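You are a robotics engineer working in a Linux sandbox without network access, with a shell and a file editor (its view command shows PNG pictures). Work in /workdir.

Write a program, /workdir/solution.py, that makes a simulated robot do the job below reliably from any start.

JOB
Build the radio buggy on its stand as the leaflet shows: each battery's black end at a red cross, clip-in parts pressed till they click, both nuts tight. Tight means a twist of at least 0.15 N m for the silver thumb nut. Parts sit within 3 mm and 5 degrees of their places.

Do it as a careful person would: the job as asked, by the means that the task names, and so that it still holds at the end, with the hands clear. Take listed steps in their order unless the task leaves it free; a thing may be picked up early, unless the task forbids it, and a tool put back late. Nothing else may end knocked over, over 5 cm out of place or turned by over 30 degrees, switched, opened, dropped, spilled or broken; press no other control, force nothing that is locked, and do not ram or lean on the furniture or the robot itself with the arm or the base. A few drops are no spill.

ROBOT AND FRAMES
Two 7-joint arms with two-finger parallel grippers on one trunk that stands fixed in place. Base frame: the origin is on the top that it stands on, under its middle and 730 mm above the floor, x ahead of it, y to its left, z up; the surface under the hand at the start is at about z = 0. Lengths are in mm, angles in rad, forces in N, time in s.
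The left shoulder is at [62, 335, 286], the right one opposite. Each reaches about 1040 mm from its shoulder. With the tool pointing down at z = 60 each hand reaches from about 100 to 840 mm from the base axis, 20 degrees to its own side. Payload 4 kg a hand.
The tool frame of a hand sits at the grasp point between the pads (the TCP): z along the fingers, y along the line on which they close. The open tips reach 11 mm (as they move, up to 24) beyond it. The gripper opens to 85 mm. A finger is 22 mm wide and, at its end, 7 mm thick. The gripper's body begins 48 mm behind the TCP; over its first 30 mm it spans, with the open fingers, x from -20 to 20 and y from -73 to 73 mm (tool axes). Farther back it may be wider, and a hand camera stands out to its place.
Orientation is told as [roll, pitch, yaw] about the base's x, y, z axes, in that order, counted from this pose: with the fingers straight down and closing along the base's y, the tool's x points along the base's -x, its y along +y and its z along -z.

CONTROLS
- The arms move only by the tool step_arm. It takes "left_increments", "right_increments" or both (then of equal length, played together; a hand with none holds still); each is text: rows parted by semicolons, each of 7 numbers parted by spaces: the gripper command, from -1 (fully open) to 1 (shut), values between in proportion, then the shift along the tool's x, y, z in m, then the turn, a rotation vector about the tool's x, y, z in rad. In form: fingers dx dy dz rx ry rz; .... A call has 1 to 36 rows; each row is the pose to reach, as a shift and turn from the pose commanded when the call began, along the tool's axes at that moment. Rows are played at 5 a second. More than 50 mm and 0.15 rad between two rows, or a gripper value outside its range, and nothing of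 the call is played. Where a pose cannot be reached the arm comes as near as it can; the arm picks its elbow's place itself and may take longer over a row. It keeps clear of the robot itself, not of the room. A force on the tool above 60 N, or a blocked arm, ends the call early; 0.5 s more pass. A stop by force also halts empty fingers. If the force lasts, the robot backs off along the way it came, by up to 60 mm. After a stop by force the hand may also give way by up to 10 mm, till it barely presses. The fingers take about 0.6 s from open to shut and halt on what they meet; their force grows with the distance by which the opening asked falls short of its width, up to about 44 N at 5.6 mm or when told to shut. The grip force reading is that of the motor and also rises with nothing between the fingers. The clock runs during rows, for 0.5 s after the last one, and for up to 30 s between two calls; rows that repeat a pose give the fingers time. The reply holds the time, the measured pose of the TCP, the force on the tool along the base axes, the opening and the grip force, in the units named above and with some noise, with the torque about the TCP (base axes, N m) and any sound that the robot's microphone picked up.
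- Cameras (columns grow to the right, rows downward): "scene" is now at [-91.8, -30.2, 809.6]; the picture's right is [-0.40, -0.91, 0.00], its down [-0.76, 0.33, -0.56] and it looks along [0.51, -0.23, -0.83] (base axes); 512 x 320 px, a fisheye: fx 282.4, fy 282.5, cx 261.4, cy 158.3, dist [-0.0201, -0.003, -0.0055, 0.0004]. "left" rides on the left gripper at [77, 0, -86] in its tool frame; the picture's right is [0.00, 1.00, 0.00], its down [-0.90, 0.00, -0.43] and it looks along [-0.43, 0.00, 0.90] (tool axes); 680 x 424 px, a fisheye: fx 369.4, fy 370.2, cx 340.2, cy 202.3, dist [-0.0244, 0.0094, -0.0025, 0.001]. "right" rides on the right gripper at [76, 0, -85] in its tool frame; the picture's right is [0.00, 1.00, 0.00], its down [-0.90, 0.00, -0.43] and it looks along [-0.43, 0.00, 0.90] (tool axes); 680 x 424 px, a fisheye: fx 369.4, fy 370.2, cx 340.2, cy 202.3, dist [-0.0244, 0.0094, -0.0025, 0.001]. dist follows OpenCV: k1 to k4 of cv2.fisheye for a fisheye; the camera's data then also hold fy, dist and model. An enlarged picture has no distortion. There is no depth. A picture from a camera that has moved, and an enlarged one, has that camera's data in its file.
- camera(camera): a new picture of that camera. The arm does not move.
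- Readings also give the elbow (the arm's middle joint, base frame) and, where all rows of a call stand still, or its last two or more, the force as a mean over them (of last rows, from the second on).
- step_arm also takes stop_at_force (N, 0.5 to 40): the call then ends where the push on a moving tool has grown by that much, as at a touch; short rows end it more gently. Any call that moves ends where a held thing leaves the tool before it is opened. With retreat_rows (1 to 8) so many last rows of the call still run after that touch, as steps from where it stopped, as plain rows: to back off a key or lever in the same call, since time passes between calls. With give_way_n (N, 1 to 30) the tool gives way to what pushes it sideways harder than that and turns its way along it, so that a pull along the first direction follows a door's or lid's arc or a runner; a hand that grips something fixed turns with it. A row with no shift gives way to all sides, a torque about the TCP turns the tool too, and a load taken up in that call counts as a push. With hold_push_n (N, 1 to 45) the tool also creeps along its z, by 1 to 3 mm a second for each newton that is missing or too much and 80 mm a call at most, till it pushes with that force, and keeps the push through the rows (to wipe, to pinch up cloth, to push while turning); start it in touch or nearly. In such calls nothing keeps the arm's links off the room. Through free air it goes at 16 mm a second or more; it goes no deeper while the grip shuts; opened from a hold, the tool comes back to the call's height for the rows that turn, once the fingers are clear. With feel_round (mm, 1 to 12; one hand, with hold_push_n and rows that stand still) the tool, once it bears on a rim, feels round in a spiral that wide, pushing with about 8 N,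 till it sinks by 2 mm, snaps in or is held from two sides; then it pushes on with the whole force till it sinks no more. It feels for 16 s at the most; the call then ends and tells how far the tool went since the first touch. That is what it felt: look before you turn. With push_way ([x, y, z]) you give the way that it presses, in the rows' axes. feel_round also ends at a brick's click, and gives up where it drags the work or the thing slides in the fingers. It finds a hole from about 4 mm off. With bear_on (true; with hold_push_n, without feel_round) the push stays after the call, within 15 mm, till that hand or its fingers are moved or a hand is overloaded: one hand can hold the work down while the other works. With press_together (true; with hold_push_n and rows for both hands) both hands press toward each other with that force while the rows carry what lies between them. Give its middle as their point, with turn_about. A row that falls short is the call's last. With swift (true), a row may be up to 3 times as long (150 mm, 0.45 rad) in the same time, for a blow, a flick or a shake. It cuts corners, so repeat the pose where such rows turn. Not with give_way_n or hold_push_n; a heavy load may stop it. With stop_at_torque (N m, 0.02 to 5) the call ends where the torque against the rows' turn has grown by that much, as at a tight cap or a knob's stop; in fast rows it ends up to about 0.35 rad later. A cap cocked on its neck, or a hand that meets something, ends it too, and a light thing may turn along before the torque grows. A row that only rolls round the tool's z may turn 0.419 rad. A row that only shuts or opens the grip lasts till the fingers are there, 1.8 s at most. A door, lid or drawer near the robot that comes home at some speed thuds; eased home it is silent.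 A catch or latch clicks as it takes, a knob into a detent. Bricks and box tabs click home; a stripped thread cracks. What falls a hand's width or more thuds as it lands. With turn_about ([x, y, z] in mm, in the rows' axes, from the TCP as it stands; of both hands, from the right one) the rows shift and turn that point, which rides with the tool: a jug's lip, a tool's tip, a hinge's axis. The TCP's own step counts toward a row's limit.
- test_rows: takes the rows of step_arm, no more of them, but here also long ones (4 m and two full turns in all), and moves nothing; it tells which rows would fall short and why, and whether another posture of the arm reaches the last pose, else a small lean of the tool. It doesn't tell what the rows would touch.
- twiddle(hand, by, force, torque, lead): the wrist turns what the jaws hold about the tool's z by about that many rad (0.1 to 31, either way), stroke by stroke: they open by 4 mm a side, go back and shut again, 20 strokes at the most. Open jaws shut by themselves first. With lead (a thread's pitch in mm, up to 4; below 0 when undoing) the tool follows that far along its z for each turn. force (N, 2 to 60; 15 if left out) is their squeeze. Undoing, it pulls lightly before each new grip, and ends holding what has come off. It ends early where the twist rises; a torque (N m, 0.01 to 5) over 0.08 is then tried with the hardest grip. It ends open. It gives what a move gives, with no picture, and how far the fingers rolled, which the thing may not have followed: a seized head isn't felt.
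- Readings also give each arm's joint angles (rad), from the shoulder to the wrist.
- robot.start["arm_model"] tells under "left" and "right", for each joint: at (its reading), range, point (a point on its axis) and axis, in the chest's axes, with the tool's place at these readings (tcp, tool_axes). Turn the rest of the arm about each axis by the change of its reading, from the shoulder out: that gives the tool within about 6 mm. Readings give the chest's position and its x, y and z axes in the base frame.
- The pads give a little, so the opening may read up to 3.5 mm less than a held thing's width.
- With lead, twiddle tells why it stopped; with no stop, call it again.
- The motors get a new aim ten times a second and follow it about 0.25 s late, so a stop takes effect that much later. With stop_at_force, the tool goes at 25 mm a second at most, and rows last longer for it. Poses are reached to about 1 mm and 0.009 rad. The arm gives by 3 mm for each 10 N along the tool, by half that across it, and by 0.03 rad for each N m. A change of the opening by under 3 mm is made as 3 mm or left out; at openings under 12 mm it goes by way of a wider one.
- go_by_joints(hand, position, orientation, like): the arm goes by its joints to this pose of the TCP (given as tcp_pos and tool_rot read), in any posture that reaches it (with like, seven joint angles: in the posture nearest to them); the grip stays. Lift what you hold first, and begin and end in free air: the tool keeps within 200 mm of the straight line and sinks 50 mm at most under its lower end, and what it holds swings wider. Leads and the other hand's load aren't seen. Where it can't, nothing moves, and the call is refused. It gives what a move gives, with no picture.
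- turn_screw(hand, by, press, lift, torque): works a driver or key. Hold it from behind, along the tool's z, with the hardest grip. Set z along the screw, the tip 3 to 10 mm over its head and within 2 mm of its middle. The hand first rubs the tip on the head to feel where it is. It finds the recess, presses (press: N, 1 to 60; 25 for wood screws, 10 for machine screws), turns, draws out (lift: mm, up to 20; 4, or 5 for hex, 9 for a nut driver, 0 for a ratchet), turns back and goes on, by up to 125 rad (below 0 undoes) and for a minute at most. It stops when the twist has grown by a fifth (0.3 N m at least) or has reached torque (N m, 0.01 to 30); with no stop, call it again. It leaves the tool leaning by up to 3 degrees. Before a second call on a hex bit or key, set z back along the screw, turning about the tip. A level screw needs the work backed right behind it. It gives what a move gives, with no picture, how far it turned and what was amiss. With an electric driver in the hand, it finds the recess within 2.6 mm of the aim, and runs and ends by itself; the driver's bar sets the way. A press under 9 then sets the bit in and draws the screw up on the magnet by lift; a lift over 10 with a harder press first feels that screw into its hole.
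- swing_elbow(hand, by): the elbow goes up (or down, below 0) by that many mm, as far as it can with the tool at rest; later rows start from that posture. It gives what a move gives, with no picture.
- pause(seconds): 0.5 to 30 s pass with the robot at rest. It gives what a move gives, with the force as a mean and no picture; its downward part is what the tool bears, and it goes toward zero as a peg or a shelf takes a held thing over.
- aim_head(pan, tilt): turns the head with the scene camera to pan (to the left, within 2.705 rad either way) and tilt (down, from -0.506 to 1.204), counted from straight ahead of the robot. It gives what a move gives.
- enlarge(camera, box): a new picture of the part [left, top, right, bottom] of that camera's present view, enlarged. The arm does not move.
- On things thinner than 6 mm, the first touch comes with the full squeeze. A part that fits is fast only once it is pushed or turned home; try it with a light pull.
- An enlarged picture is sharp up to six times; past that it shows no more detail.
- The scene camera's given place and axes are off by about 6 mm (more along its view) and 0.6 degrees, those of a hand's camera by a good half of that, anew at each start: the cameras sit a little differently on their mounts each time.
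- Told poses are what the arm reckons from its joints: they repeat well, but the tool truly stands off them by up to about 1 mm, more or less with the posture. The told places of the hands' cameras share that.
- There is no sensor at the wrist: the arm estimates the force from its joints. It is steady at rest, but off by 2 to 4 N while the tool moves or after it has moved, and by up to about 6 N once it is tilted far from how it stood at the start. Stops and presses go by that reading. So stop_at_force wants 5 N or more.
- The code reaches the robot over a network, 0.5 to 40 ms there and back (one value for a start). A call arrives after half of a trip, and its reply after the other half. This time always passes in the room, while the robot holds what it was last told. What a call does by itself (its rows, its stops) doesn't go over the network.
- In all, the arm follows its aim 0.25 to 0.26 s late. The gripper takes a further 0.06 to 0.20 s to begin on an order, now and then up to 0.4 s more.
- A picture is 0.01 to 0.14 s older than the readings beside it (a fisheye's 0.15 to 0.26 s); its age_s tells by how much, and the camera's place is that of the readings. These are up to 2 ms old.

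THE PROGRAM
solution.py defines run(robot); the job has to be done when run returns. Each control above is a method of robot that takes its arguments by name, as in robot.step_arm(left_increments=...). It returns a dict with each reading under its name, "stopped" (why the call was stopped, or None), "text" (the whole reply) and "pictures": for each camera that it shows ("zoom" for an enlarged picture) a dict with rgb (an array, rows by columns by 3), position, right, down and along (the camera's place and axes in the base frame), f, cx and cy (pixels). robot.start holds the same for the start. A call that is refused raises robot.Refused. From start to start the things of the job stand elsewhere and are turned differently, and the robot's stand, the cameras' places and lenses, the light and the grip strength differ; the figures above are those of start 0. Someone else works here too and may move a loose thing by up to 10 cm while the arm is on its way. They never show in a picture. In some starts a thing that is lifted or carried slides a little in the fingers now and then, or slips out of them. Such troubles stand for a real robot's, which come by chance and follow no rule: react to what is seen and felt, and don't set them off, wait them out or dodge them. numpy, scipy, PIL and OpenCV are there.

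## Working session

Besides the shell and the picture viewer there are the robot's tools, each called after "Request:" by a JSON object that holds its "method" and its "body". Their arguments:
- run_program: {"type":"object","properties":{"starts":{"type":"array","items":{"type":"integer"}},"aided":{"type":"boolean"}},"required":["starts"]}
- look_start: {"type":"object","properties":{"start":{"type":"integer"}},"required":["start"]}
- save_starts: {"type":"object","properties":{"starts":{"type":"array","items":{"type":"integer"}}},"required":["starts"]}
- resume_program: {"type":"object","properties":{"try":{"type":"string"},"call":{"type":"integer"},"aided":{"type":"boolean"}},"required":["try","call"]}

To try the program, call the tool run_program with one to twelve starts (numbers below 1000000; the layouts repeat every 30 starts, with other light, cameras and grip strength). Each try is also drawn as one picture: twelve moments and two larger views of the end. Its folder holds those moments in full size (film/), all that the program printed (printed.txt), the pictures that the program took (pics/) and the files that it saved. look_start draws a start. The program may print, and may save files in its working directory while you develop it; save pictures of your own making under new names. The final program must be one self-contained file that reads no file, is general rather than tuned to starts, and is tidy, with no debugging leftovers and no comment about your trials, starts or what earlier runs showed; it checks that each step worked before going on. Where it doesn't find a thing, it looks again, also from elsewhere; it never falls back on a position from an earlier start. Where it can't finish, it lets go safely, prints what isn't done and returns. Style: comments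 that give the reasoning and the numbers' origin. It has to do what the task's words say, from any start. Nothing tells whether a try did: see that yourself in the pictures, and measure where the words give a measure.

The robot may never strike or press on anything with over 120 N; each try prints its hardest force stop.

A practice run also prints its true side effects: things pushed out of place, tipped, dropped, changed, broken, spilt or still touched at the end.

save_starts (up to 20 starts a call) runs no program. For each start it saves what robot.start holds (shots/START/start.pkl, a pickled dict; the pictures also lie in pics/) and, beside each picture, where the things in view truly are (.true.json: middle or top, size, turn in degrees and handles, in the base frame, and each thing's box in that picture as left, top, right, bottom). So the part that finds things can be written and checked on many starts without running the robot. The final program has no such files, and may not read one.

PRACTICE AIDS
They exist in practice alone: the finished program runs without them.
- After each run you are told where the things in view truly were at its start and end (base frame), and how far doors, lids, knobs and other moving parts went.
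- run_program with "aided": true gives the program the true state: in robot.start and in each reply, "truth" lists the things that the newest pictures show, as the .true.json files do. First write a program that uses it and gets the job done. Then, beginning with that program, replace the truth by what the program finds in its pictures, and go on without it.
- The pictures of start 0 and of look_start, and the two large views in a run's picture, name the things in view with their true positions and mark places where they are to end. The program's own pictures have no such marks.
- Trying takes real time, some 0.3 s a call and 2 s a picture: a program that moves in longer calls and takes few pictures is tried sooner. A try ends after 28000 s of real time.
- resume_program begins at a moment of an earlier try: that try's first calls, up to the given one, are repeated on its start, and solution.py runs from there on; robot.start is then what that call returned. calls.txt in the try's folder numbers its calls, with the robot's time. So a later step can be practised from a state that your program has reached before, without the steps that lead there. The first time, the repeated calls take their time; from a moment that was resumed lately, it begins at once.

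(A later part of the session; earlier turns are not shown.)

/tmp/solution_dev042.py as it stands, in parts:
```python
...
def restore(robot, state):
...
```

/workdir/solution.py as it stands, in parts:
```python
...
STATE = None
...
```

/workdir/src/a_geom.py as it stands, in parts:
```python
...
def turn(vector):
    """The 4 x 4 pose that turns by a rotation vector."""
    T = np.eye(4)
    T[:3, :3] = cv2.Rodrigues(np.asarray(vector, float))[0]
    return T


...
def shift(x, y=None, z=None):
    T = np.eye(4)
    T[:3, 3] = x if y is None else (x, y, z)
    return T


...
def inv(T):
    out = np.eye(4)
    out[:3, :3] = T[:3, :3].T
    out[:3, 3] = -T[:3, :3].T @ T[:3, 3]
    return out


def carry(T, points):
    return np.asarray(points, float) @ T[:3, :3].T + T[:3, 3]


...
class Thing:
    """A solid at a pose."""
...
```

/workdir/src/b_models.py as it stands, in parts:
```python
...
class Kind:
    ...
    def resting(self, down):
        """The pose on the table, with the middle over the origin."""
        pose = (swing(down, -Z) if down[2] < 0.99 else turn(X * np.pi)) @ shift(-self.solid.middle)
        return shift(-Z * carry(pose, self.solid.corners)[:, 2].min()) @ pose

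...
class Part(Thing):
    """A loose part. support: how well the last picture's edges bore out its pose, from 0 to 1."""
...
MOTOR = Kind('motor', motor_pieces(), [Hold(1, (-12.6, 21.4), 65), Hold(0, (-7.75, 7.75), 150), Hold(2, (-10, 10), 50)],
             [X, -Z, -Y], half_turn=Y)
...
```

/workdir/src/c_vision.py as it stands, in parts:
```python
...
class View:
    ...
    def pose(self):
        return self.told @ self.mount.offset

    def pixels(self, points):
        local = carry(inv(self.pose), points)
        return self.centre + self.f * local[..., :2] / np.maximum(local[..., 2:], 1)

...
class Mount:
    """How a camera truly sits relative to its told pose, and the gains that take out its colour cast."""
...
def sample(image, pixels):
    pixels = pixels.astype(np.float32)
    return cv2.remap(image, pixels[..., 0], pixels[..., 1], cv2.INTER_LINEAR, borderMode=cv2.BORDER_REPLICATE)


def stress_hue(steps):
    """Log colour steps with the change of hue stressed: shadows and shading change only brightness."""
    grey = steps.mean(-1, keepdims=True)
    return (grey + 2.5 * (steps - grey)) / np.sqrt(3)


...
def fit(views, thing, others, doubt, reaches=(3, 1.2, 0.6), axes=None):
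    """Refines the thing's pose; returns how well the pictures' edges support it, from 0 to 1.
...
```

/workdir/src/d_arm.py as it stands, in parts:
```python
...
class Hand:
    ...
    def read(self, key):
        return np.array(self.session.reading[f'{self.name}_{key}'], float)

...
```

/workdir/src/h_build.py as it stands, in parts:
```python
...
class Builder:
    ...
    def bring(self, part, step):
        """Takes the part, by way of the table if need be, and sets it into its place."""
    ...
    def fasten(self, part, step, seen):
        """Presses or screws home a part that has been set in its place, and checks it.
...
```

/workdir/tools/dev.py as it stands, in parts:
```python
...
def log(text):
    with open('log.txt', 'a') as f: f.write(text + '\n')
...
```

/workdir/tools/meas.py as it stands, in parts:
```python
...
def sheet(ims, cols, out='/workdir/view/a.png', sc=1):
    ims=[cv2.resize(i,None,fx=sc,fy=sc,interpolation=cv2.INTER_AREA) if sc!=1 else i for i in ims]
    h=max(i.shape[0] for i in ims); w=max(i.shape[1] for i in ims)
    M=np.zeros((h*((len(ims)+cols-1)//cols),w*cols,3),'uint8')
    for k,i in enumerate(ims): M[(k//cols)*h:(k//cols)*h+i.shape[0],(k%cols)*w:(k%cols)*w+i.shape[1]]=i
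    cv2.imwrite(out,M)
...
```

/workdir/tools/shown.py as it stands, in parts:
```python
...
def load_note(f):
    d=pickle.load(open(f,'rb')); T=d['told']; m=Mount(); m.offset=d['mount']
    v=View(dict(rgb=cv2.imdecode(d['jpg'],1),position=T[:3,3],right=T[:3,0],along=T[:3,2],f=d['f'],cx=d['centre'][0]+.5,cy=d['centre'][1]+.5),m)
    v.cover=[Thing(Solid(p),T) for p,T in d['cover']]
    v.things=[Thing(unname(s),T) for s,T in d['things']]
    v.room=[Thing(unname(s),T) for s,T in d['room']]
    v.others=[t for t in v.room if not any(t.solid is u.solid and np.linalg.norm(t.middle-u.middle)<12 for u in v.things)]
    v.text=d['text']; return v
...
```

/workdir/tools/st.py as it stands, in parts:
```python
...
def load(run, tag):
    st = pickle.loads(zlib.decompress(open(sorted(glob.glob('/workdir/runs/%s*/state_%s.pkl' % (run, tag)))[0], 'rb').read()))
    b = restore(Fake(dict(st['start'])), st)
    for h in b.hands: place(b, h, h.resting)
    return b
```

```bash
cd /workdir; sed -n '/^def free_depth/,$p' src/e_room.py
```

```text
def free_depth(tool, points, gaps, margin, most=20, table=True):
    """How far the hand can come forward from this pose, with these finger gaps, before it nears a point or the table.

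    most: the greatest depth that is of interest.
    """
    solids = [gripper(min(FULL_GAP, gap)) for gap in gaps]
    if table:
        lowest = min(carry(tool, solid.corners)[:, 2].min() for solid in solids)
        most = min(most, (lowest - 1.5) / max(0.01, -tool[2, 2]))
    if most < -5:
        return most
    back = inv(tool).astype(np.float32)
    within_reach = points @ back[2, :3] + back[2, 3] < most + margin + tip_reach(min(gaps))
    local = points[within_reach] @ back[:3, :3].T + back[:3, 3]
    return min(most, *(solid.advance(local, margin, -BACK_OFF - 15) for solid in solids))


class Grip:
    """A way to hold a part. pose: the tool's in the part's frame, with the tips at the near edge of the faces.

    side: the offset from the middle of the faces.
    under: how far beyond the tips lies each mm2 of the faces that the pads pass over.
    """

    def __init__(self, solid, hold, centred, side, under):
        self.solid, self.hold, self.pose, self.under = solid, hold, centred @ shift(side * X), np.sort(under)
        self.off_middle = abs(carry(inv(self.pose), solid.middle)[0])
        self.cost = self.off_middle / 30 + 3 * (not hold.firm)
        self.slant = centred.tobytes()      # the same for grips that differ only by their side
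        self.rough = self.slant, round(side / 8)

    def depth(self):
        """How far the fingers can usefully go on before the part itself is in the way; the pads are 26 mm long."""
        gaps = self.hold.width + 1.5, self.hold.width + 14
        most = min(self.under[-1] + 1.5 + self.hold.bite, self.under[0] + 26)
        return free_depth(self.pose, self.solid.skin(2), gaps, 0.4, most, table=False)

    def share(self, depth):
        """What share of the area that they should cover the pads have at this depth."""
        return np.searchsorted(self.under, depth) / self.hold.enough

    def risk(self, depth):
        return 4 * max(0, 1 - self.share(depth - self.hold.bite))


@functools.cache
def grips(kind):
    """All ways to hold a kind of part: on each pair of faces, from all round, and in steps of 2 mm along them."""
    out = []
    for hold in kind.holds:
        patch, closing = hold.patch(kind.solid), np.eye(3)[hold.axis]
        ahead = -Z if hold.axis != 2 else -X
        spins = kind.round_about is not None and abs(kind.round_about @ closing) > 0.9
        for roll, sign in itertools.product(STEPS[:1] if spins else STEPS, BOTH):
            along = turn(closing * roll)[:3, :3] @ ahead
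            pose = frame(np.cross(sign * closing, along), sign * closing, along, patch.mean(0))
            pose = pose @ shift(Z * (carry(inv(pose), patch)[:, 2].min() - 0.5 - tip_reach(hold.width)))
            across, _, beyond = (carry(inv(pose), patch) - Z * tip_reach(hold.width)).T
            out += [Grip(kind.solid, hold, pose, side, beyond[np.abs(across - side) < 10.5])
                    for side in range(2 * int(across.min() / 2) - 8, int(across.max()) + 9, 2)]
    return [grip for grip in out if grip.share(np.inf) > LEAST_SHARE and grip.off_middle < 45]


# How a hand can stand at a site: which of the part's like poses it counts from, how deep it goes and how wide it opens.
Stance = collections.namedtuple('Stance', 'cost pose depth opening joints')


class Site:
    """A pose in which a part is to be taken or left. Without a room, it stands for anywhere on the open table."""

    def __init__(self, room, part, pose):
        self.room, self.part = room, part
        self.poses = pose @ np.array(part.kind.twins)
        self.skin = room.skin_near(carry(pose, part.solid.middle), but=part) if room else np.empty((0, 3))
        self.depth, self.stance, self.postures = functools.cache(self.depth), functools.cache(self.stance), {}

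    def leans(self, grip):
        return np.arccos(np.clip(-self.poses[:, 2, :3] @ grip.pose[:3, 2], -1, 1))

    def depth(self, grip, k, opening, margin):
        gaps = grip.hold.gap, grip.hold.width + opening
        return free_depth(self.poses[k] @ grip.pose, self.skin, gaps, margin, grip.depth)

    def posture(self, hand, grip, k, tool):
        key = hand, grip.rough, k
        if key not in self.postures:
            poses = [tool @ shift(-BACK_OFF * Z), tool, shift(40 * Z) @ tool]
            self.postures[key] = self.room.posture(hand, poses, min(FULL_GAP, round(grip.hold.width) + 14))
        return self.postures[key]

    def stance(self, hand, grip, purpose):
        """The best way for the hand to have this grip here, or None."""
        (weight, choices), leans, found = purpose, self.leans(grip), []
        for k in np.argsort(leans):
            base = weight * leans[k] ** 2
            if leans[k] > STEEPEST or grip.share(grip.depth) < LEAST_SHARE or any(base >= rank for rank, _ in found):
                break
            if grip.share(self.depth(grip, k, *choices[-1][:2])) < LEAST_SHARE:
                continue
            options = [(self.depth(grip, k, opening, margin), opening, extra) for opening, margin, extra in choices]
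            depth, opening, extra = min(options, key=lambda item: item[2] + grip.risk(item[0]))
            tool = self.poses[k] @ grip.pose @ shift(depth * Z)
            joints, awkward = self.posture(hand, grip, k, tool) if self.room else (hand.joints, 0)
            if joints is not None:
                missed = [all(np.less(apart(tool, miss), (15, 0.35))) for miss in self.room.misses] if self.room else []
                cost = base + extra + awkward + 1.5 * sum(missed)
                found.append((cost + grip.risk(depth), Stance(cost, self.poses[k], depth, opening, joints)))
        return min(found, key=lambda item: item[0], default=(0, None))[1]


class Plan:
    """Which hand takes a part how, and the pose in which it lets go of it."""

    def __init__(self, part, hand, way, taking, leaving):
        depth = min(taking.depth, leaving.depth)
        self.part, self.hand, self.way, self.hold, self.opening = part, hand, way, way.hold, taking.opening
        self.start, self.goal = taking.pose, leaving.pose
        travel = np.abs(leaving.joints - taking.joints).max()
        self.cost = way.cost + way.risk(depth) + taking.cost + leaving.cost + 0.04 * travel
        # The tool's pose in the part's frame. With area to spare, it stops short of what would be in its way.
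        self.grip = way.pose @ shift(Z * (depth - 1.5 * (way.share(depth - 1.5 - way.hold.bite) > 1.1)))


def plan_moves(start, goal, hands, ways=None, window=0):
    """Plans that take a part from site to site without a change of grip, the best first.

    ways: the grips to choose from. window: how much dearer than the best a plan may be and still be of interest.
    """
    bounds = [(way.cost + TAKING[0] * first ** 2 + LEAVING[0] * second ** 2, way)
              for way in (grips(start.part.kind) if ways is None else ways)
              for first, second in [(start.leans(way).min(), goal.leans(way).min())] if max(first, second) < STEEPEST]
    found, least = {}, np.inf
    for bound, way in sorted(bounds, key=lambda item: item[0]):
        if bound > least + window - 0.25:
            break
        for hand in hands:
            # The open table is the quicker to ask.
            ends = [(goal, LEAVING), (start, TAKING)][::1 if start.room else -1]
            if all(site.stance(hand, way, purpose) for site, purpose in ends):
                plan = Plan(start.part, hand, way, start.stance(hand, way, TAKING), goal.stance(hand, way, LEAVING))
                found[hand, way.slant] = min(plan, found.get((hand, way.slant), plan), key=lambda plan: plan.cost)
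                least = min(least, plan.cost)
    return sorted(found.values(), key=lambda plan: plan.cost)


def obstacles(room, part):
    """What a part that is put down has to keep away from: that includes where the wheels will be."""
    things = *room.things, *room.tall, Thing(BUILDING_SPACE, room.chassis.pose)
    return [thing for thing in things if thing is not part]


def free_spots(room, part):
    """Places on the open table where the part can be put down for a new grip, the handiest first."""
    middle, (near, far) = room.chassis.middle, room.table
    # Both arms reach well between 160 and 560 mm ahead.
    xs, ys = range(160, 561, 20), np.arange(max(near[1], middle[1] - 420), far[1] - 100, 20)
    spots = np.array(list(itertools.product(xs, ys, [5])))
    spare = np.min([thing.clearance(spots) for thing in obstacles(room, part)], axis=0) - part.solid.radius
    cost = np.linalg.norm(spots - middle, axis=1) / 150 + np.abs(spots[:, 1]) / 400 - np.minimum(spare, 70) / 30
    chosen = []
    for k in np.argsort(cost):
        roomy = spare[k] > 20 - part.solid.radius / 2
        if roomy and all(np.linalg.norm(spots[k, :2] - spot[:2]) > 110 for spot in chosen):
            chosen.append(spots[k] * (1, 1, 0))
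    return chosen[:5]


def has_room(room, part, pose):
    """Whether the part would lie clear of all else in this pose."""
    skin = carry(pose, part.solid.skin(8))
    return all(thing.clearance(skin).min() > 15 for thing in obstacles(room, part))


def plan_stopover(start, goal):
    """The first of two moves to the goal: onto the open table, turned more handily; or None. It bears both costs."""
    room, part, found = start.room, start.part, []
    # Where it lies has been found wanting.
    spots = [spot for spot in free_spots(room, part) if np.linalg.norm(spot - part.middle) > 60]
    for rest in part.kind.rests:
        anywhere = Site(None, part, rest)
        firsts, seconds = ([plan.way for plan in plan_moves(a, b, room.hands, window=2)[:12]]
                           for a, b in ((start, anywhere), (anywhere, goal)))
        for spot in spots if firsts else ():
            poses = [shift(spot) @ turn(Z * yaw) @ rest for yaw in STEPS]
            for stop in (Site(room, part, pose) for pose in poses if has_room(room, part, pose)):
                for there in plan_moves(start, stop, room.hands, firsts)[:1]:
                    onward = plan_moves(stop, goal, room.hands, seconds)
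                    # If two moves will not do, the open table at least leads on, the more so on another face.
                    unknown = 30 + 10 * (not seconds) + 5 * part.rests_like(rest)
                    there.cost += REGRIP + (onward[0].cost if onward else unknown)
                    found.append(there)
            if any(plan.cost < 7 for plan in found):
                return min(found, key=lambda plan: plan.cost)
    return min(found, key=lambda plan: plan.cost, default=None)


def plan_next(room, part, goal, hand=None):
    """The next move on the part's way to its goal, or None; and whether it ends there.

    hand: one that already stands before the part.
    """
    sites = Site(room, part, part.pose), Site(room, part, goal)
    direct = plan_moves(*sites, room.hands, window=hand is not None)
    plans = direct if direct and direct[0].cost < 2 * REGRIP else [*direct, plan_stopover(*sites)]
    plan = min(filter(None, plans), key=lambda plan: plan.cost + (plan.hand is not hand), default=None)
    return plan, plan in direct


def plan_shove(room, part):
    """How to push a part aside with shut fingers: the hand, its posture over the lane, its first and last pose."""
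    own, near = carry(part.pose, part.solid.skin(2)), room.skin_near(part.middle)
    fixed = np.vstack([carry(thing.pose, thing.solid.skin(2)) for thing in (room.chassis, *room.racks)])
    # How much room the wrist would have over the part if that lay a little further each way.
    ways = np.c_[-np.sin(STEPS[::2]), np.cos(STEPS[::2]), np.zeros(12)]
    wrist = part.middle + 30 * ways + 150 * Z
    headroom = np.min([thing.clearance(wrist, 120) for thing in room.tall], axis=0).clip(0, 110)
    for lean in (0, 0.35, 0.7):
        leaning, found = turn(lean * np.cross(Z, ways[headroom.argmax()])), []
        for (yaw, way, spare), side in itertools.product(zip(STEPS[::2], ways, headroom), (0, -0.7, 0.7)):
            # The fingers go along the lane's y, from 8 mm before the part until they have moved it by 25 mm.
            lane = shift(part.middle * (1, 1, 0)) @ turn(Z * yaw) @ shift(side * part.solid.radius * X)
            met = carry(inv(lane), own)
            met = met[np.abs(met[:, 0]) < 11]
            if not len(met):
                continue
            tips = carry(lane, [(0, met[:, 1].min() - 15 + y, met[:, 2].max()) for y in np.linspace(0, 33, 5)])
            tools = [shift(tip) @ leaning @ turn(Z * yaw) @ TOOL_DOWN @ shift(-tip_reach(0) * Z) for tip in tips]
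            depths = np.minimum.accumulate([free_depth(tool, fixed if k else near, [0], 1)
                                            for k, tool in enumerate(tools)])
            last = 4 if depths[4] > depths[2] - 2 else 2
            start, end = (tools[k] @ shift(depths[last] * Z) for k in (0, last))
            # It is best pushed low down, towards where there is room, and not as before.
            jam = sum((thing.clearance(own + 8 * way + 3 * Z) < 0).mean() for thing in room.things if thing is not part)
            tried = sum(apart(start, miss)[0] < 10 for miss in room.misses)
            if depths[last] > 2 and spare > headroom.max() - 25:
                cost = 10 * jam + 2 * tried + abs(side) / 2 - min(depths[last], 10) / 5 - last / 8 - spare / 20
                found.append((cost, len(found), start, end))
        hands = sorted(room.hands, key=lambda hand: np.linalg.norm(hand.pose[:3, 3] - part.middle))
        for (_, _, start, end), hand, flip in itertools.product(sorted(found), hands, (0, np.pi)):
            first, second = start @ turn(Z * flip), end @ turn(Z * flip)
            joints, _ = room.posture(hand, [first @ shift(-45 * Z), first, second], 0)
            if joints is not None:
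                return hand, joints, first, second
    raise Hopeless(f'no finger can get at the {part.kind.name}')
```

```bash
cd /workdir; cat tools/mk.sh; cat > tools/main_flip.py <<'E'

def run(robot):
    try:
        b = restore(robot, STATE); room = b.room; step = b.steps[0]; kind = step.kind
        b.hands[0].asked_gap, b.hands[1].asked_gap = b.hands[0].gap, b.hands[1].gap
        for h in b.hands: h.resting = None
        room.parts = [p for p in room.parts if p.kind is not kind]
        room.misses, room.dead_ends = [], []
        if kind is MOTOR:
            kind.twins = [np.eye(4)]; kind.rests = [kind.resting(d) for d in (X, -X, -Z, Z)]
            flip = turn(Y * np.pi)
        else:
            flip = shift(14 * Z) @ turn(X * np.pi)
        part = Part(kind, room.chassis.pose @ step.place @ flip); room.parts.append(part)
        b.bring(part, step)
        b.fasten(part, step, False)
        print(b.session.sounds, b.doubts)
    except Exception:
        log(traceback.format_exc()); print(traceback.format_exc()[-350:])
E
tools/mk.sh tools/main_flip.py runs/043_start31/state_0.pkl; sed -n 170,180p runs/043_start31/calls.txt | cut -c1-100
```

```text
#!/bin/bash
# mk.sh [dev main file [state.pkl]]: library + dev helpers + main -> solution.py ; no argument: the final program
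cd /workdir
if [ -n "$1" ]; then
  cat src/[a-y]_*.py tools/dev.py tools/truth.py > solution.py
  if [ -n "$2" ]; then python3 -c "
import sys,zlib,base64,pickle
d=open('$2','rb').read(); print('STATE = pickle.loads(zlib.decompress(base64.b64decode(%r)))'%base64.b64encode(d)); print('resume at call',pickle.loads(zlib.decompress(d))['calls'],file=sys.stderr)" >> solution.py; else echo "STATE = None" >> solution.py; fi
  echo "COUNT = ${COUNT:-15}" >> solution.py; cat "$1" >> solution.py
else cat src/*.py | grep -v -E '^\s*note\(|#DEV$' > solution.py; grep -n -E 'note\(|DEV|DBG' solution.py; fi
python3 -m py_compile solution.py && rm -rf __pycache__
170 529.9 s step_arm
171 531.4 s step_arm
172 534.0 s step_arm
173 534.9 s step_arm
174 536.9 s step_arm
175 538.4 s step_arm
176 538.4 s enlarge
177 540.1 s step_arm
178 541.9 s go_by_joints
179 544.8 s go_by_joints
180 547.7 s go_by_jointsresume at call 77
```

Request:
{"method": "resume_program", "body": {"try": "043_start31", "call": 176}}

```text
start 31: the program ran to its end; ended at 538 s after 0 calls; force stops 0; side effects: none; picture: runs/045_start31/film.png
truly, at the start (base frame, mm): geared rear axle middle [198.0, 87.0, 24.0], turned -101.0 degrees; plain front axle middle [281.0, 329.0, 24.0], turned -82.0 degrees; buggy body middle [202.0, -174.0, 16.0], turned -75.0 degrees; toy motor middle [236.0, 431.0, 8.0], turned 20.0 degrees; gearbox cover middle [504.0, 425.0, 14.0], turned -129.0 degrees; axle clamp middle [366.0, 420.0, 11.0], turned -1.0 degrees; orange battery middle [420.0, 295.0, 19.0], turned 55.0 degrees; orange battery middle [539.0, 218.0, 7.0], turned 101.0 degrees; orange battery middle [451.0, 178.0, 17.0], turned 30.0 degrees; radio receiver middle [237.0, -345.0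, 9.0], turned -63.0 degrees; buggy bumper middle [310.0, -374.0, 7.0], turned -10.0 degrees; silver thumb nut middle [454.0, -123.0, 14.0], turned 90.0 degrees; silver thumb nut middle [300.0, -291.0, 14.0], turned 162.0 degrees; buggy aerial middle [450.0, -295.0, 58.0], turned -90.0 degrees; buggy wing middle [525.0, -399.0, 12.0], turned -47.0 degrees; buggy leaflet middle [614.0, -45.0, 133.0], turned -91.0 degrees
truly, at the end (base frame, mm): geared rear axle middle [198.0, 87.0, 24.0], turned -101.0 degrees; plain front axle middle [281.0, 329.0, 24.0], turned -82.0 degrees; buggy body middle [202.0, -174.0, 16.0], turned -75.0 degrees; toy motor middle [308.0, 67.0, 45.0], turned 90.0 degrees; gearbox cover middle [504.0, 425.0, 14.0], turned -129.0 degrees; axle clamp middle [366.0, 420.0, 11.0], turned -1.0 degrees; orange battery middle [420.0, 295.0, 19.0], turned 55.0 degrees; orange battery middle [539.0, 218.0, 7.0], turned 101.0 degrees; orange battery middle [451.0, 178.0, 17.0], turned 30.0 degrees; radio receiver middle [237.0, -345.0, 9.0], turned -63.0 degrees; buggy bumper middle [310.0, -374.0, 7.0], turned -10.0 degrees; silver thumb nut middle [454.0, -123.0, 14.0], turned 90.0 degrees; silver thumb nut middle [300.0, -291.0, 14.0], turned 162.0 degrees; buggy aerial middle [450.0, -295.0, 58.0], turned -90.0 degrees; buggy wing middle [525.0, -399.0, 12.0], turned -47.0 degrees; buggy chassis middle [310.0, 0.0, 54.0], turned -90.0 degrees
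ls, points, _ = self.chain.forward(joints)
                       ~~~~~~~~~~~~~~~~~~^^^^^^^^
  File "solution.py", line 776, in forward
    turns = Rotation.from_rotvec(((joints - self.at)[..., None] * self.axes).reshape(-1, 3))
                                   ~~~~~~~^~~~~~~~~
TypeError: unsupported operand type(s) for -: 'NoneType' and 'float'
```

```bash
cd /workdir; sed -i '/h.resting = None/d' tools/main_flip.py; grep -n "resting" src/*.py | grep -v "def resting\|self.resting(" ; tools/mk.sh tools/main_flip.py runs/043_start31/state_0.pkl
```

```text
src/b_models.py:203:        """A resting pose turned round the vertical in steps, until it looks the same again."""
src/d_arm.py:124:        self.resting = self.joints      # its posture while the other arm works
src/e_room.py:95:        (tool,), (its_balls,) = other.balls(other.resting)
src/e_room.py:161:        if np.abs(other.joints - other.resting).max() > 0.1:
src/e_room.py:162:            self.travel(other, other.resting)
src/g_work.py:15:            hand.resting = jointsresume at call 77
```

Request:
{"method": "resume_program", "body": {"try": "043_start31", "call": 176}}

```text
start 31: the program ran to its end; ended at 704 s after 72 calls; force stops 0; side effects: none; picture: runs/046_start31/film.png
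truly, at the start (base frame, mm): geared rear axle middle [198.0, 87.0, 24.0], turned -101.0 degrees; plain front axle middle [281.0, 329.0, 24.0], turned -82.0 degrees; buggy body middle [202.0, -174.0, 16.0], turned -75.0 degrees; toy motor middle [236.0, 431.0, 8.0], turned 20.0 degrees; gearbox cover middle [504.0, 425.0, 14.0], turned -129.0 degrees; axle clamp middle [366.0, 420.0, 11.0], turned -1.0 degrees; orange battery middle [420.0, 295.0, 19.0], turned 55.0 degrees; orange battery middle [539.0, 218.0, 7.0], turned 101.0 degrees; orange battery middle [451.0, 178.0, 17.0], turned 30.0 degrees; radio receiver middle [237.0, -345.0, 9.0], turned -63.0 degrees; buggy bumper middle [310.0, -374.0, 7.0], turned -10.0 degrees; silver thumb nut middle [454.0, -123.0, 14.0], turned 90.0 degrees; silver thumb nut middle [300.0, -291.0, 14.0], turned 162.0 degrees; buggy aerial middle [450.0, -295.0, 58.0], turned -90.0 degrees; buggy wing middle [525.0, -399.0, 12.0], turned -47.0 degrees; buggy leaflet middle [614.0, -45.0, 133.0], turned -91.0 degrees
truly, at the end (base frame, mm): geared rear axle middle [198.0, 87.0, 24.0], turned -101.0 degrees; plain front axle middle [281.0, 329.0, 24.0], turned -82.0 degrees; buggy body middle [202.0, -174.0, 16.0], turned -75.0 degrees; toy motor middle [308.0, 66.0, 45.0], turned -90.0 degrees; gearbox cover middle [504.0, 425.0, 14.0], turned -129.0 degrees; axle clamp middle [366.0, 420.0, 11.0], turned -1.0 degrees; orange battery middle [420.0, 295.0, 19.0], turned 55.0 degrees; orange battery middle [539.0, 218.0, 7.0], turned 101.0 degrees; orange battery middle [451.0, 178.0, 17.0], turned 30.0 degrees; radio receiver middle [237.0, -345.0, 9.0], turned -63.0 degrees; buggy bumper middle [310.0, -374.0, 7.0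], turned -10.0 degrees; silver thumb nut middle [454.0, -123.0, 14.0], turned 90.0 degrees; silver thumb nut middle [300.0, -291.0, 14.0], turned 162.0 degrees; buggy aerial middle [450.0, -295.0, 58.0], turned -90.0 degrees; buggy wing middle [525.0, -399.0, 12.0], turned -47.0 degrees; buggy chassis middle [310.0, 0.0, 54.0], turned -90.0 degrees
['snap'] []
```

```bash
cd /workdir
grep -v -E "went (left|right)" runs/046_start31/log.txt | sed -e 's/  */ /g; s/\[ /[/g; s/ \]/]/g' | cut -c1-130 | grep -E "plan|heard|pushed|placed|approach"
cat > /tmp/roll5.py <<'E'
exec(open('/workdir/tools/shown.py').read().split("if __name__")[0])
R=pickle.load(open('/tmp/roll2.pkl','rb'))
D=[]
for r in R:
    if r[1] not in('approach','in','placed','inspect','study+') or r[4]<0.6: continue
    v=load_note('/workdir/runs/'+r[0]); m=[t for t in v.things if t.solid is MOTOR.solid][0]
    others=v.others+[t for t in v.things if t is not m]
    run,call=r[0].split('/n'); call=int(call[:4]); true=0
    if run=='041_start12' or run=='044_start41' and call>=124: true=90
    if run=='043_start31' and call>=176 or run=='044_start77' and call>=214: true=None
    for wrong in (0,90):
        t=Thing(m.solid,m.pose@turn(Y*np.radians(wrong)))
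        fit([v],t,others,(1,1,1,0.003,0.003,0.003),(3,1.5,0.6))
        c=v.pixels(t.middle).round().astype(int); h=int(28*v.f/np.linalg.norm(t.middle-v.pose[:3,3]))
        lo=np.maximum(c-h,0)
        D.append(dict(name=r[0],kind=r[1],true=None if true is None else (true-wrong)%180,wrong=wrong,log=v.log[lo[1]:c[1]+h,lo[0]:c[0]+h].astype(np.float16),pose=t.pose,cam=v.pose,f=v.f,centre=v.centre-lo))
pickle.dump(D,open('/tmp/roll5.pkl','wb')); print(len(D))
E
OMP_NUM_THREADS=1 python3 /tmp/roll5.py; ls -la /tmp/roll5.pkl
```

```text
 77 0.0 plan motor right 45.40 False 0.79 0.79 1
 80 553.4 approach 0.90 1.94 0.01 -2.29
 80 553.4 plan motor right 47.21 False 0.00 0.00 1
 86 571.5 approach 0.95 2.66 0.01 1.03
 99 586.6 plan motor right 9.37 False 0.52 1.05 1
 103 605.7 approach 0.92 1.58 0.01 0.73
 114 626.8 plan motor left 3.13 True 0.79 0.79 1
 120 642.4 approach 0.98 5.52 0.01 1.09
 132 666.4 pushed [0.47 -0.49 0.83] [0.1 2.4 26.5]
 141 690.2 placed 0.97 [-0.14 0.16 0.22] 0.98 1.20
 147 702.4 <step_arm> heard: snap
 149 703.5 placed 0.95 [-0.02 0.07 -0.22] 0.95 0
870
-rw-r--r-- 1 agent agent 984771404 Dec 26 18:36 /tmp/roll5.pkl
```

```bash
cd /workdir; cat > /tmp/roll6.py <<'E'
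exec(open('/workdir/tools/meas.py').read())
from scipy.ndimage import maximum_filter1d
D=pickle.load(open('/tmp/roll5.pkl','rb'))
class V(View):
    def __init__(s,d): s.told=d['cam']; s.mount=Mount(); s.f=d['f']; s.centre=d['centre']; s.log=d['log'].astype(np.float32)
out=[]
for d in D:
    view=V(d); pose=d['pose']
    eye=carry(inv(pose),view.pose[:3,3]); far=np.hypot(eye[0],eye[2]); facing=np.arctan2(eye[0],eye[2])
    px=np.linalg.norm(eye)/view.f
    # plane through the axis that faces the eye: a line along the motor hides one line of that plane
    across=np.array([np.cos(facing),0,-np.sin(facing)]); toward=np.array([np.sin(facing),0,np.cos(facing)])
    us=np.arange(-12,12.01,0.05); ys=np.arange(-12,12,0.5)
    h=np.sqrt(np.maximum(100-us**2,0))
    def prof(off):
        u=us+off
        P=(u*(far-h)/far)[None,:,None]*across+h[None,:,None]*toward+ys[:,None,None]*Y
        return sample(view.log,view.pixels(carry(pose,P)))
    G={k:prof(k*px)-prof(-k*px) for k in (1,2,3,4)}
    red=ys<-8.4; steel=ys>-7.4
    out.append(dict({k:v for k,v in d.items() if k!='log'},far=far,facing=facing,px=px,eye=eye,G={k:(np.median(g[red],0),np.median(g[steel],0)) for k,g in G.items()}))
pickle.dump(out,open('/tmp/roll6.pkl','wb'))
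E
OMP_NUM_THREADS=1 python3 /tmp/roll6.py; rm /tmp/roll5.pkl; cat > /tmp/roll7.py <<'E'
exec(open('/workdir/tools/meas.py').read())
from scipy.ndimage import maximum_filter1d
D=pickle.load(open('/tmp/roll6.pkl','rb'))
us=np.arange(-12,12.01,0.05); rolls=np.radians(np.arange(0,180,1.5)); C=np.arccos(0.775)
def curve(d,k=3,s0=0.01,tol=3,miss=0.4,wred=1,wsil=1,offs=np.arange(-0.6,0.61,0.1),wsteel=1):
    far=d['far']
    g=0
    for j,w in ((0,wred),(1,wsteel)):
        a,b=(np.linalg.norm(stress_hue(d['G'][m][j]),axis=1) for m in (1,k))
        sh=(a-b/k).clip(0)
        g=g+w*(sh**2/(sh**2+s0**2) if s0>0 else np.log1p(sh/-s0))
    g=maximum_filter1d(g/(wred+wsteel),2*tol+1)
    # crease angles from the local z axis towards x
    ang=rolls[:,None]+np.array([np.pi/2-C,np.pi/2+C,-np.pi/2-C,-np.pi/2+C])-d['facing']
    def proj(a): return 10*np.sin(a)*far/(far-10*np.cos(a))
    u=proj(ang)
    lim=np.arccos(10/far)
    # silhouettes: the arc's tangent if it lies on an arc, else the outermost crease
    sil=[]
    for s in (-1,1):
        t=s*lim+d['facing']-rolls
        onarc=np.abs(np.sin(t))<0.775
        sil.append(np.where(onarc,proj(s*lim),s*(s*u).max(1)))
    sil=np.array(sil).T
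    inner=(np.cos(ang)>10/far)&(np.abs(u[:,:,None]-sil[:,None,:]).min(2)>0.5)
    S=[]
    for o in offs:
        S.append(wsil*np.interp(sil+o,us,g).sum(1)+((np.interp(u+o,us,g)-miss)*inner).sum(1)-0.3*o*o)
    return np.max(S,0)
def test(show=False,**kw):
    res=collections.defaultdict(list)
    for d in D:
        if d['true'] is None: continue
        S=curve(d,**kw); e=(np.degrees(rolls[S.argmax()])-d['true']+90)%180-90
        gain=S.max()-S[0]
        res[d['kind']].append((e,gain,d['true']))
        if show and abs(e)>8 and d['kind'] in show: print(d['name'],d['kind'],d['true'],round(e),round(gain,2),round(S.max()-S[int(d['true']/1.5)],2),np.degrees(d['facing']).round(),d['eye'].round())
    print(kw,' '.join('%s %d/%d med %.1f'%(k,(np.abs(np.array(v)[:,0])>8).sum(),len(v),np.median(np.abs(np.array(v)[:,0]))) for k,v in res.items()))
if __name__=='__main__':
  for kw in (dict(),dict(s0=0.02),dict(s0=0.04),dict(s0=-0.01,miss=0.6),dict(s0=-0.02,miss=0.4),dict(s0=-0.005,miss=1),dict(k=4),dict(k=2,s0=0.005),dict(wred=0),dict(wsteel=0),dict(miss=0.25),dict(miss=0.55),dict(tol=2),dict(tol=5),dict(wsil=2)): test(**kw)
E
OMP_NUM_THREADS=1 python3 /tmp/roll7.py
```

```text
{} inspect 37/110 med 1.5 approach 99/290 med 3.0 in 96/314 med 1.5 placed 32/108 med 1.5 study+ 3/10 med 2.2
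{'s0': 0.02} inspect 37/110 med 1.5 approach 116/290 med 1.5 in 55/314 med 1.5 placed 19/108 med 1.5 study+ 3/10 med 1.5
{'s0': 0.04} inspect 42/110 med 3.0 approach 118/290 med 1.5 in 54/314 med 0.0 placed 29/108 med 1.5 study+ 5/10 med 5.2
{'s0': -0.01, 'miss': 0.6} inspect 27/110 med 1.5 approach 131/290 med 1.5 in 63/314 med 1.5 placed 27/108 med 1.5 study+ 4/10 med 4.5
{'s0': -0.02, 'miss': 0.4} inspect 28/110 med 1.5 approach 128/290 med 1.5 in 62/314 med 1.5 placed 28/108 med 1.5 study+ 4/10 med 4.5
{'s0': -0.005, 'miss': 1} inspect 29/110 med 1.5 approach 128/290 med 1.5 in 58/314 med 1.5 placed 28/108 med 1.5 study+ 4/10 med 4.5
{'k': 4} inspect 39/110 med 3.0 approach 81/290 med 3.0 in 117/314 med 1.5 placed 37/108 med 1.5 study+ 4/10 med 7.5
{'k': 2, 's0': 0.005} inspect 32/110 med 1.5 approach 127/290 med 3.0 in 119/314 med 3.0 placed 38/108 med 1.5 study+ 3/10 med 5.2
{'wred': 0} inspect 30/110 med 3.0 approach 98/290 med 3.0 in 104/314 med 1.5 placed 71/108 med 43.5 study+ 3/10 med 0.8
{'wsteel': 0} inspect 49/110 med 4.5 approach 104/290 med 4.5 in 166/314 med 9.0 placed 44/108 med 3.0 study+ 6/10 med 9.0
{'miss': 0.25} inspect 35/110 med 2.2 approach 95/290 med 3.0 in 124/314 med 3.0 placed 37/108 med 1.5 study+ 4/10 med 7.5
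{'miss': 0.55} inspect 43/110 med 2.2 approach 107/290 med 3.0 in 63/314 med 1.5 placed 34/108 med 1.5 study+ 4/10 med 2.2
{'tol': 2} inspect 35/110 med 2.2 approach 127/290 med 1.5 in 88/314 med 1.5 placed 23/108 med 1.5 study+ 4/10 med 1.5
{'tol': 5} inspect 36/110 med 3.0 approach 85/290 med 3.0 in 126/314 med 3.0 placed 30/108 med 1.5 study+ 4/10 med 7.5
{'wsil': 2} inspect 42/110 med 2.2 approach 106/290 med 3.0 in 109/314 med 1.5 placed 38/108 med 1.5 study+ 3/10 med 2.2
```

```bash
cd /workdir; cat > /tmp/roll8.py <<'E'
exec(open('/tmp/roll7.py').read().split("if __name__")[0])
ims=[]
for d in D:
    if d['true'] is None or d['kind']!='approach' or d['wrong']: continue
    S=curve(d,s0=0.02); e=(np.degrees(rolls[S.argmax()])-d['true']+90)%180-90
    if abs(e)<=8: continue
    im=np.full((150,481,3),255,'uint8')
    far=d['far']
    for roll,col,y in ((np.radians(d['true']),(0,200,0),(14,150)),(rolls[S.argmax()],(255,0,255),(14,40))):
        ang=roll+np.array([np.pi/2-C,np.pi/2+C,-np.pi/2-C,-np.pi/2+C])-d['facing']
        for a in ang:
            if np.cos(a)>-0.05: u=int((10*np.sin(a)*far/(far-10*np.cos(a))+12)*20); cv2.line(im,(u,y[0]),(u,y[1]),col,1)
    for j,col in ((0,(0,0,255)),(1,(90,90,90))):
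        a=np.linalg.norm(stress_hue(d['G'][1][j]),axis=1)
        cv2.polylines(im,[np.c_[np.arange(481),145-np.sqrt(a)*170].astype(np.int32)],False,col,1)
    cv2.putText(im,'%s e%d f%d px%.2f y%d'%(d['name'][:18],e,np.degrees(d['facing']),d['px'],d['eye'][1]),(2,12),0,0.45,(0,0,0),1); ims.append(np.pad(im,((0,2),(0,4),(0,0))))
print(len(ims)); sheet(ims[::2][:24],3)
E
OMP_NUM_THREADS=1 python3 /tmp/roll8.py
```

```text
9
```

View /workdir/view/a.png

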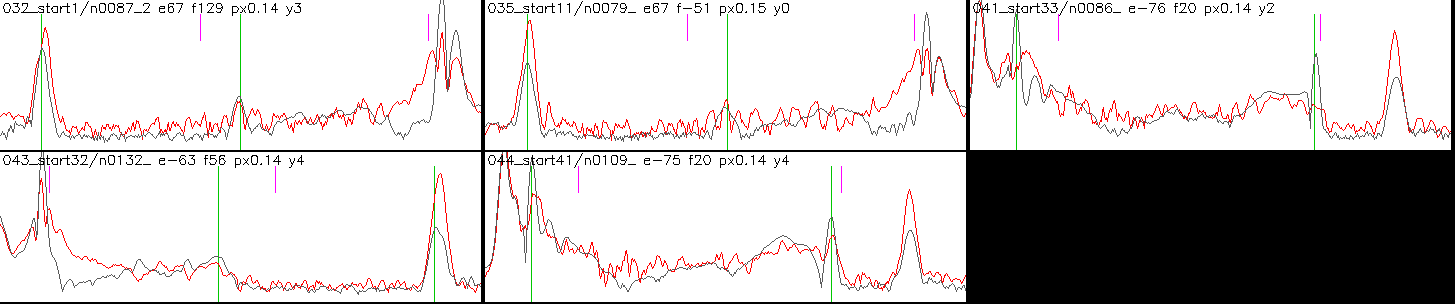

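```bash
cd /workdir; cat > /tmp/roll9.py <<'E'
exec(open('/workdir/tools/meas.py').read())
from scipy.ndimage import maximum_filter1d, uniform_filter1d
D=[d for d in pickle.load(open('/tmp/roll6.pkl','rb'))]
us=np.arange(-12,12.01,0.05); rolls=np.radians(np.arange(0,180,3)); C=np.arccos(0.775)
offs=np.arange(-1.5,1.51,0.1)
def curve(d,s0=0.015,tol=3,miss=0.3,wsil=1,wflat=1,g0=0.03,grow=0.15,r0=0.15,wred=0.5,wcr=1,po=0.1):
    far=d['far']; G=d['G']
    sharp=0
    for j,w in ((0,wred),(1,1)):
        a,b=(np.linalg.norm(stress_hue(G[m][j]),axis=1) for m in (1,3))
        sharp=sharp+w*(a-b/3).clip(0)
    sharp=maximum_filter1d(np.log1p(sharp/s0).clip(0,2)/2,2*tol+1)
    red=G[2][0][:,0]-G[2][0][:,1]
    rim=np.where(us<0,red,-red).clip(0); rim=rim/(rim+r0); rim=rim**2
    slope=np.linalg.norm(G[4][1],axis=1)/(8*d['px'])
    even=np.cumsum((g0-slope)/(g0+slope))*0.05/12.6
    ang=rolls[:,None]+np.array([np.pi/2-C,np.pi/2+C,-np.pi/2-C,-np.pi/2+C])-d['facing']
    def proj(a): return 10*np.sin(a)*far/(far-10*np.cos(a))
    u=proj(ang); lim=np.arccos(10/far); sil=[]
    for s in (-1,1):
        onarc=np.abs(np.sin(s*lim+d['facing']-rolls))<0.775
        sil.append(np.where(onarc,proj(s*lim),s*(s*u).max(1)))
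    sil=np.array(sil).T
    inner=(np.cos(ang)>10/far)&(np.abs(u[:,:,None]-sil[:,None,:]).min(2)>0.5)
    front=np.cos(rolls+np.pi/2-d['facing'])>0
    flat=np.sort(np.where(front[:,None],u[:,:2],u[:,2:]),axis=1); flat=flat+np.array([.4,-.4]); flat[:,1]=np.maximum(flat[:,1],flat[:,0])
    o=offs[:,None,None]
    S=wsil*np.interp(sil+o+np.array([-grow,grow]),us,rim).sum(2)+wcr*((np.interp(u+o,us,sharp)-miss)*inner).sum(2)+wflat*np.diff(np.interp(flat+o,us,even))[...,0]-po*offs[:,None]**2
    return S.max(0)
def test(show=(),quiet=False,**kw):
    res=collections.defaultdict(list)
    for d in D:
        if d['true'] is None: continue
        S=curve(d,**kw); e=(np.degrees(rolls[S.argmax()])-d['true']+90)%180-90
        res[d['kind']].append((e,S.max()-S[0],d['true']))
        if abs(e)>8 and d['kind'] in show: print(d['name'],d['kind'],d['true'],round(e),round(S.max()-S[int(d['true']/3)],2),np.degrees(d['facing']).round(),d['eye'].round())
    if not quiet: print(kw,' '.join('%s %d+%d/%d'%(k,*[((np.abs(np.array(v)[:,0])>8)&(np.array(v)[:,2]==t)).sum() for t in (0,90)],len(v)) for k,v in res.items()))
    return sum((np.abs(np.array(v)[:,0])>8).sum()*(1 if k in('approach','in') else .5) for k,v in res.items())
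if __name__=='__main__':
    best=dict(s0=0.015,tol=3,miss=0.3,wsil=1,wflat=1,g0=0.03,grow=0.15,r0=0.15,wred=0.5,po=0.1); b=test(**best)
    for rnd in range(3):
        for k in best:
            for f in (0.6,1.6):
                c=dict(best); c[k]=round(c[k]*f) if k=='tol' else float('%.2g'%(c[k]*f))
                e=test(quiet=True,**c)
                if e<b: b,best=e,c
        test(**best)
    test(show=('approach','in','inspect','study+'),**best)
E
OMP_NUM_THREADS=1 python3 /tmp/roll9.py
```

```text
{'s0': 0.015, 'tol': 3, 'miss': 0.3, 'wsil': 1, 'wflat': 1, 'g0': 0.03, 'grow': 0.15, 'r0': 0.15, 'wred': 0.5, 'po': 0.1} inspect 0+0/110 approach 3+3/290 in 25+31/314 placed 3+3/108 study+ 1+1/10
{'s0': 0.024, 'tol': 2, 'miss': 0.48, 'wsil': 0.6, 'wflat': 1, 'g0': 0.03, 'grow': 0.15, 'r0': 0.15, 'wred': 0.5, 'po': 0.1} inspect 0+0/110 approach 0+1/290 in 5+5/314 placed 2+3/108 study+ 0+0/10
{'s0': 0.024, 'tol': 1, 'miss': 0.48, 'wsil': 0.6, 'wflat': 1, 'g0': 0.03, 'grow': 0.15, 'r0': 0.15, 'wred': 0.5, 'po': 0.1} inspect 0+0/110 approach 0+1/290 in 5+4/314 placed 2+3/108 study+ 0+0/10
{'s0': 0.024, 'tol': 1, 'miss': 0.48, 'wsil': 0.6, 'wflat': 1, 'g0': 0.03, 'grow': 0.15, 'r0': 0.15, 'wred': 0.5, 'po': 0.1} inspect 0+0/110 approach 0+1/290 in 5+4/314 placed 2+3/108 study+ 0+0/10
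032_start2/n0128_34.pkl in 0 -27 0.07 128.0 [106.   7. -81.]
035_start11/n0079_19.pkl approach 90 9 0.22 -142.0 [-106.    1. -134.]
037_start38/n0098_24.pkl in 0 -9 0.14 54.0 [104.   5.  77.]
037_start38/n0098_24.pkl in 90 33 0.27 -36.0 [-76.   5. 103.]
040_start36/n0092_28.pkl in 0 12 0.15 125.0 [103.   6. -74.]
040_start36/n0092_28.pkl in 90 12 0.33 35.0 [ 72.   6. 102.]
042_start19/n0086_20.pkl in 0 -30 0.13 127.0 [103.   8. -77.]
042_start19/n0086_20.pkl in 90 -30 0.28 37.0 [ 76.   8. 102.]
043_start41/n0183_58.pkl in 0 -12 0.35 53.0 [106.   4.  80.]
043_start41/n0183_58.pkl in 90 -9 0.08 -37.0 [-79.   4. 105.]
{'s0': 0.024, 'tol': 1, 'miss': 0.48, 'wsil': 0.6, 'wflat': 1, 'g0': 0.03, 'grow': 0.15, 'r0': 0.15, 'wred': 0.5, 'po': 0.1} inspect 0+0/110 approach 0+1/290 in 5+4/314 placed 2+3/108 study+ 0+0/10
```

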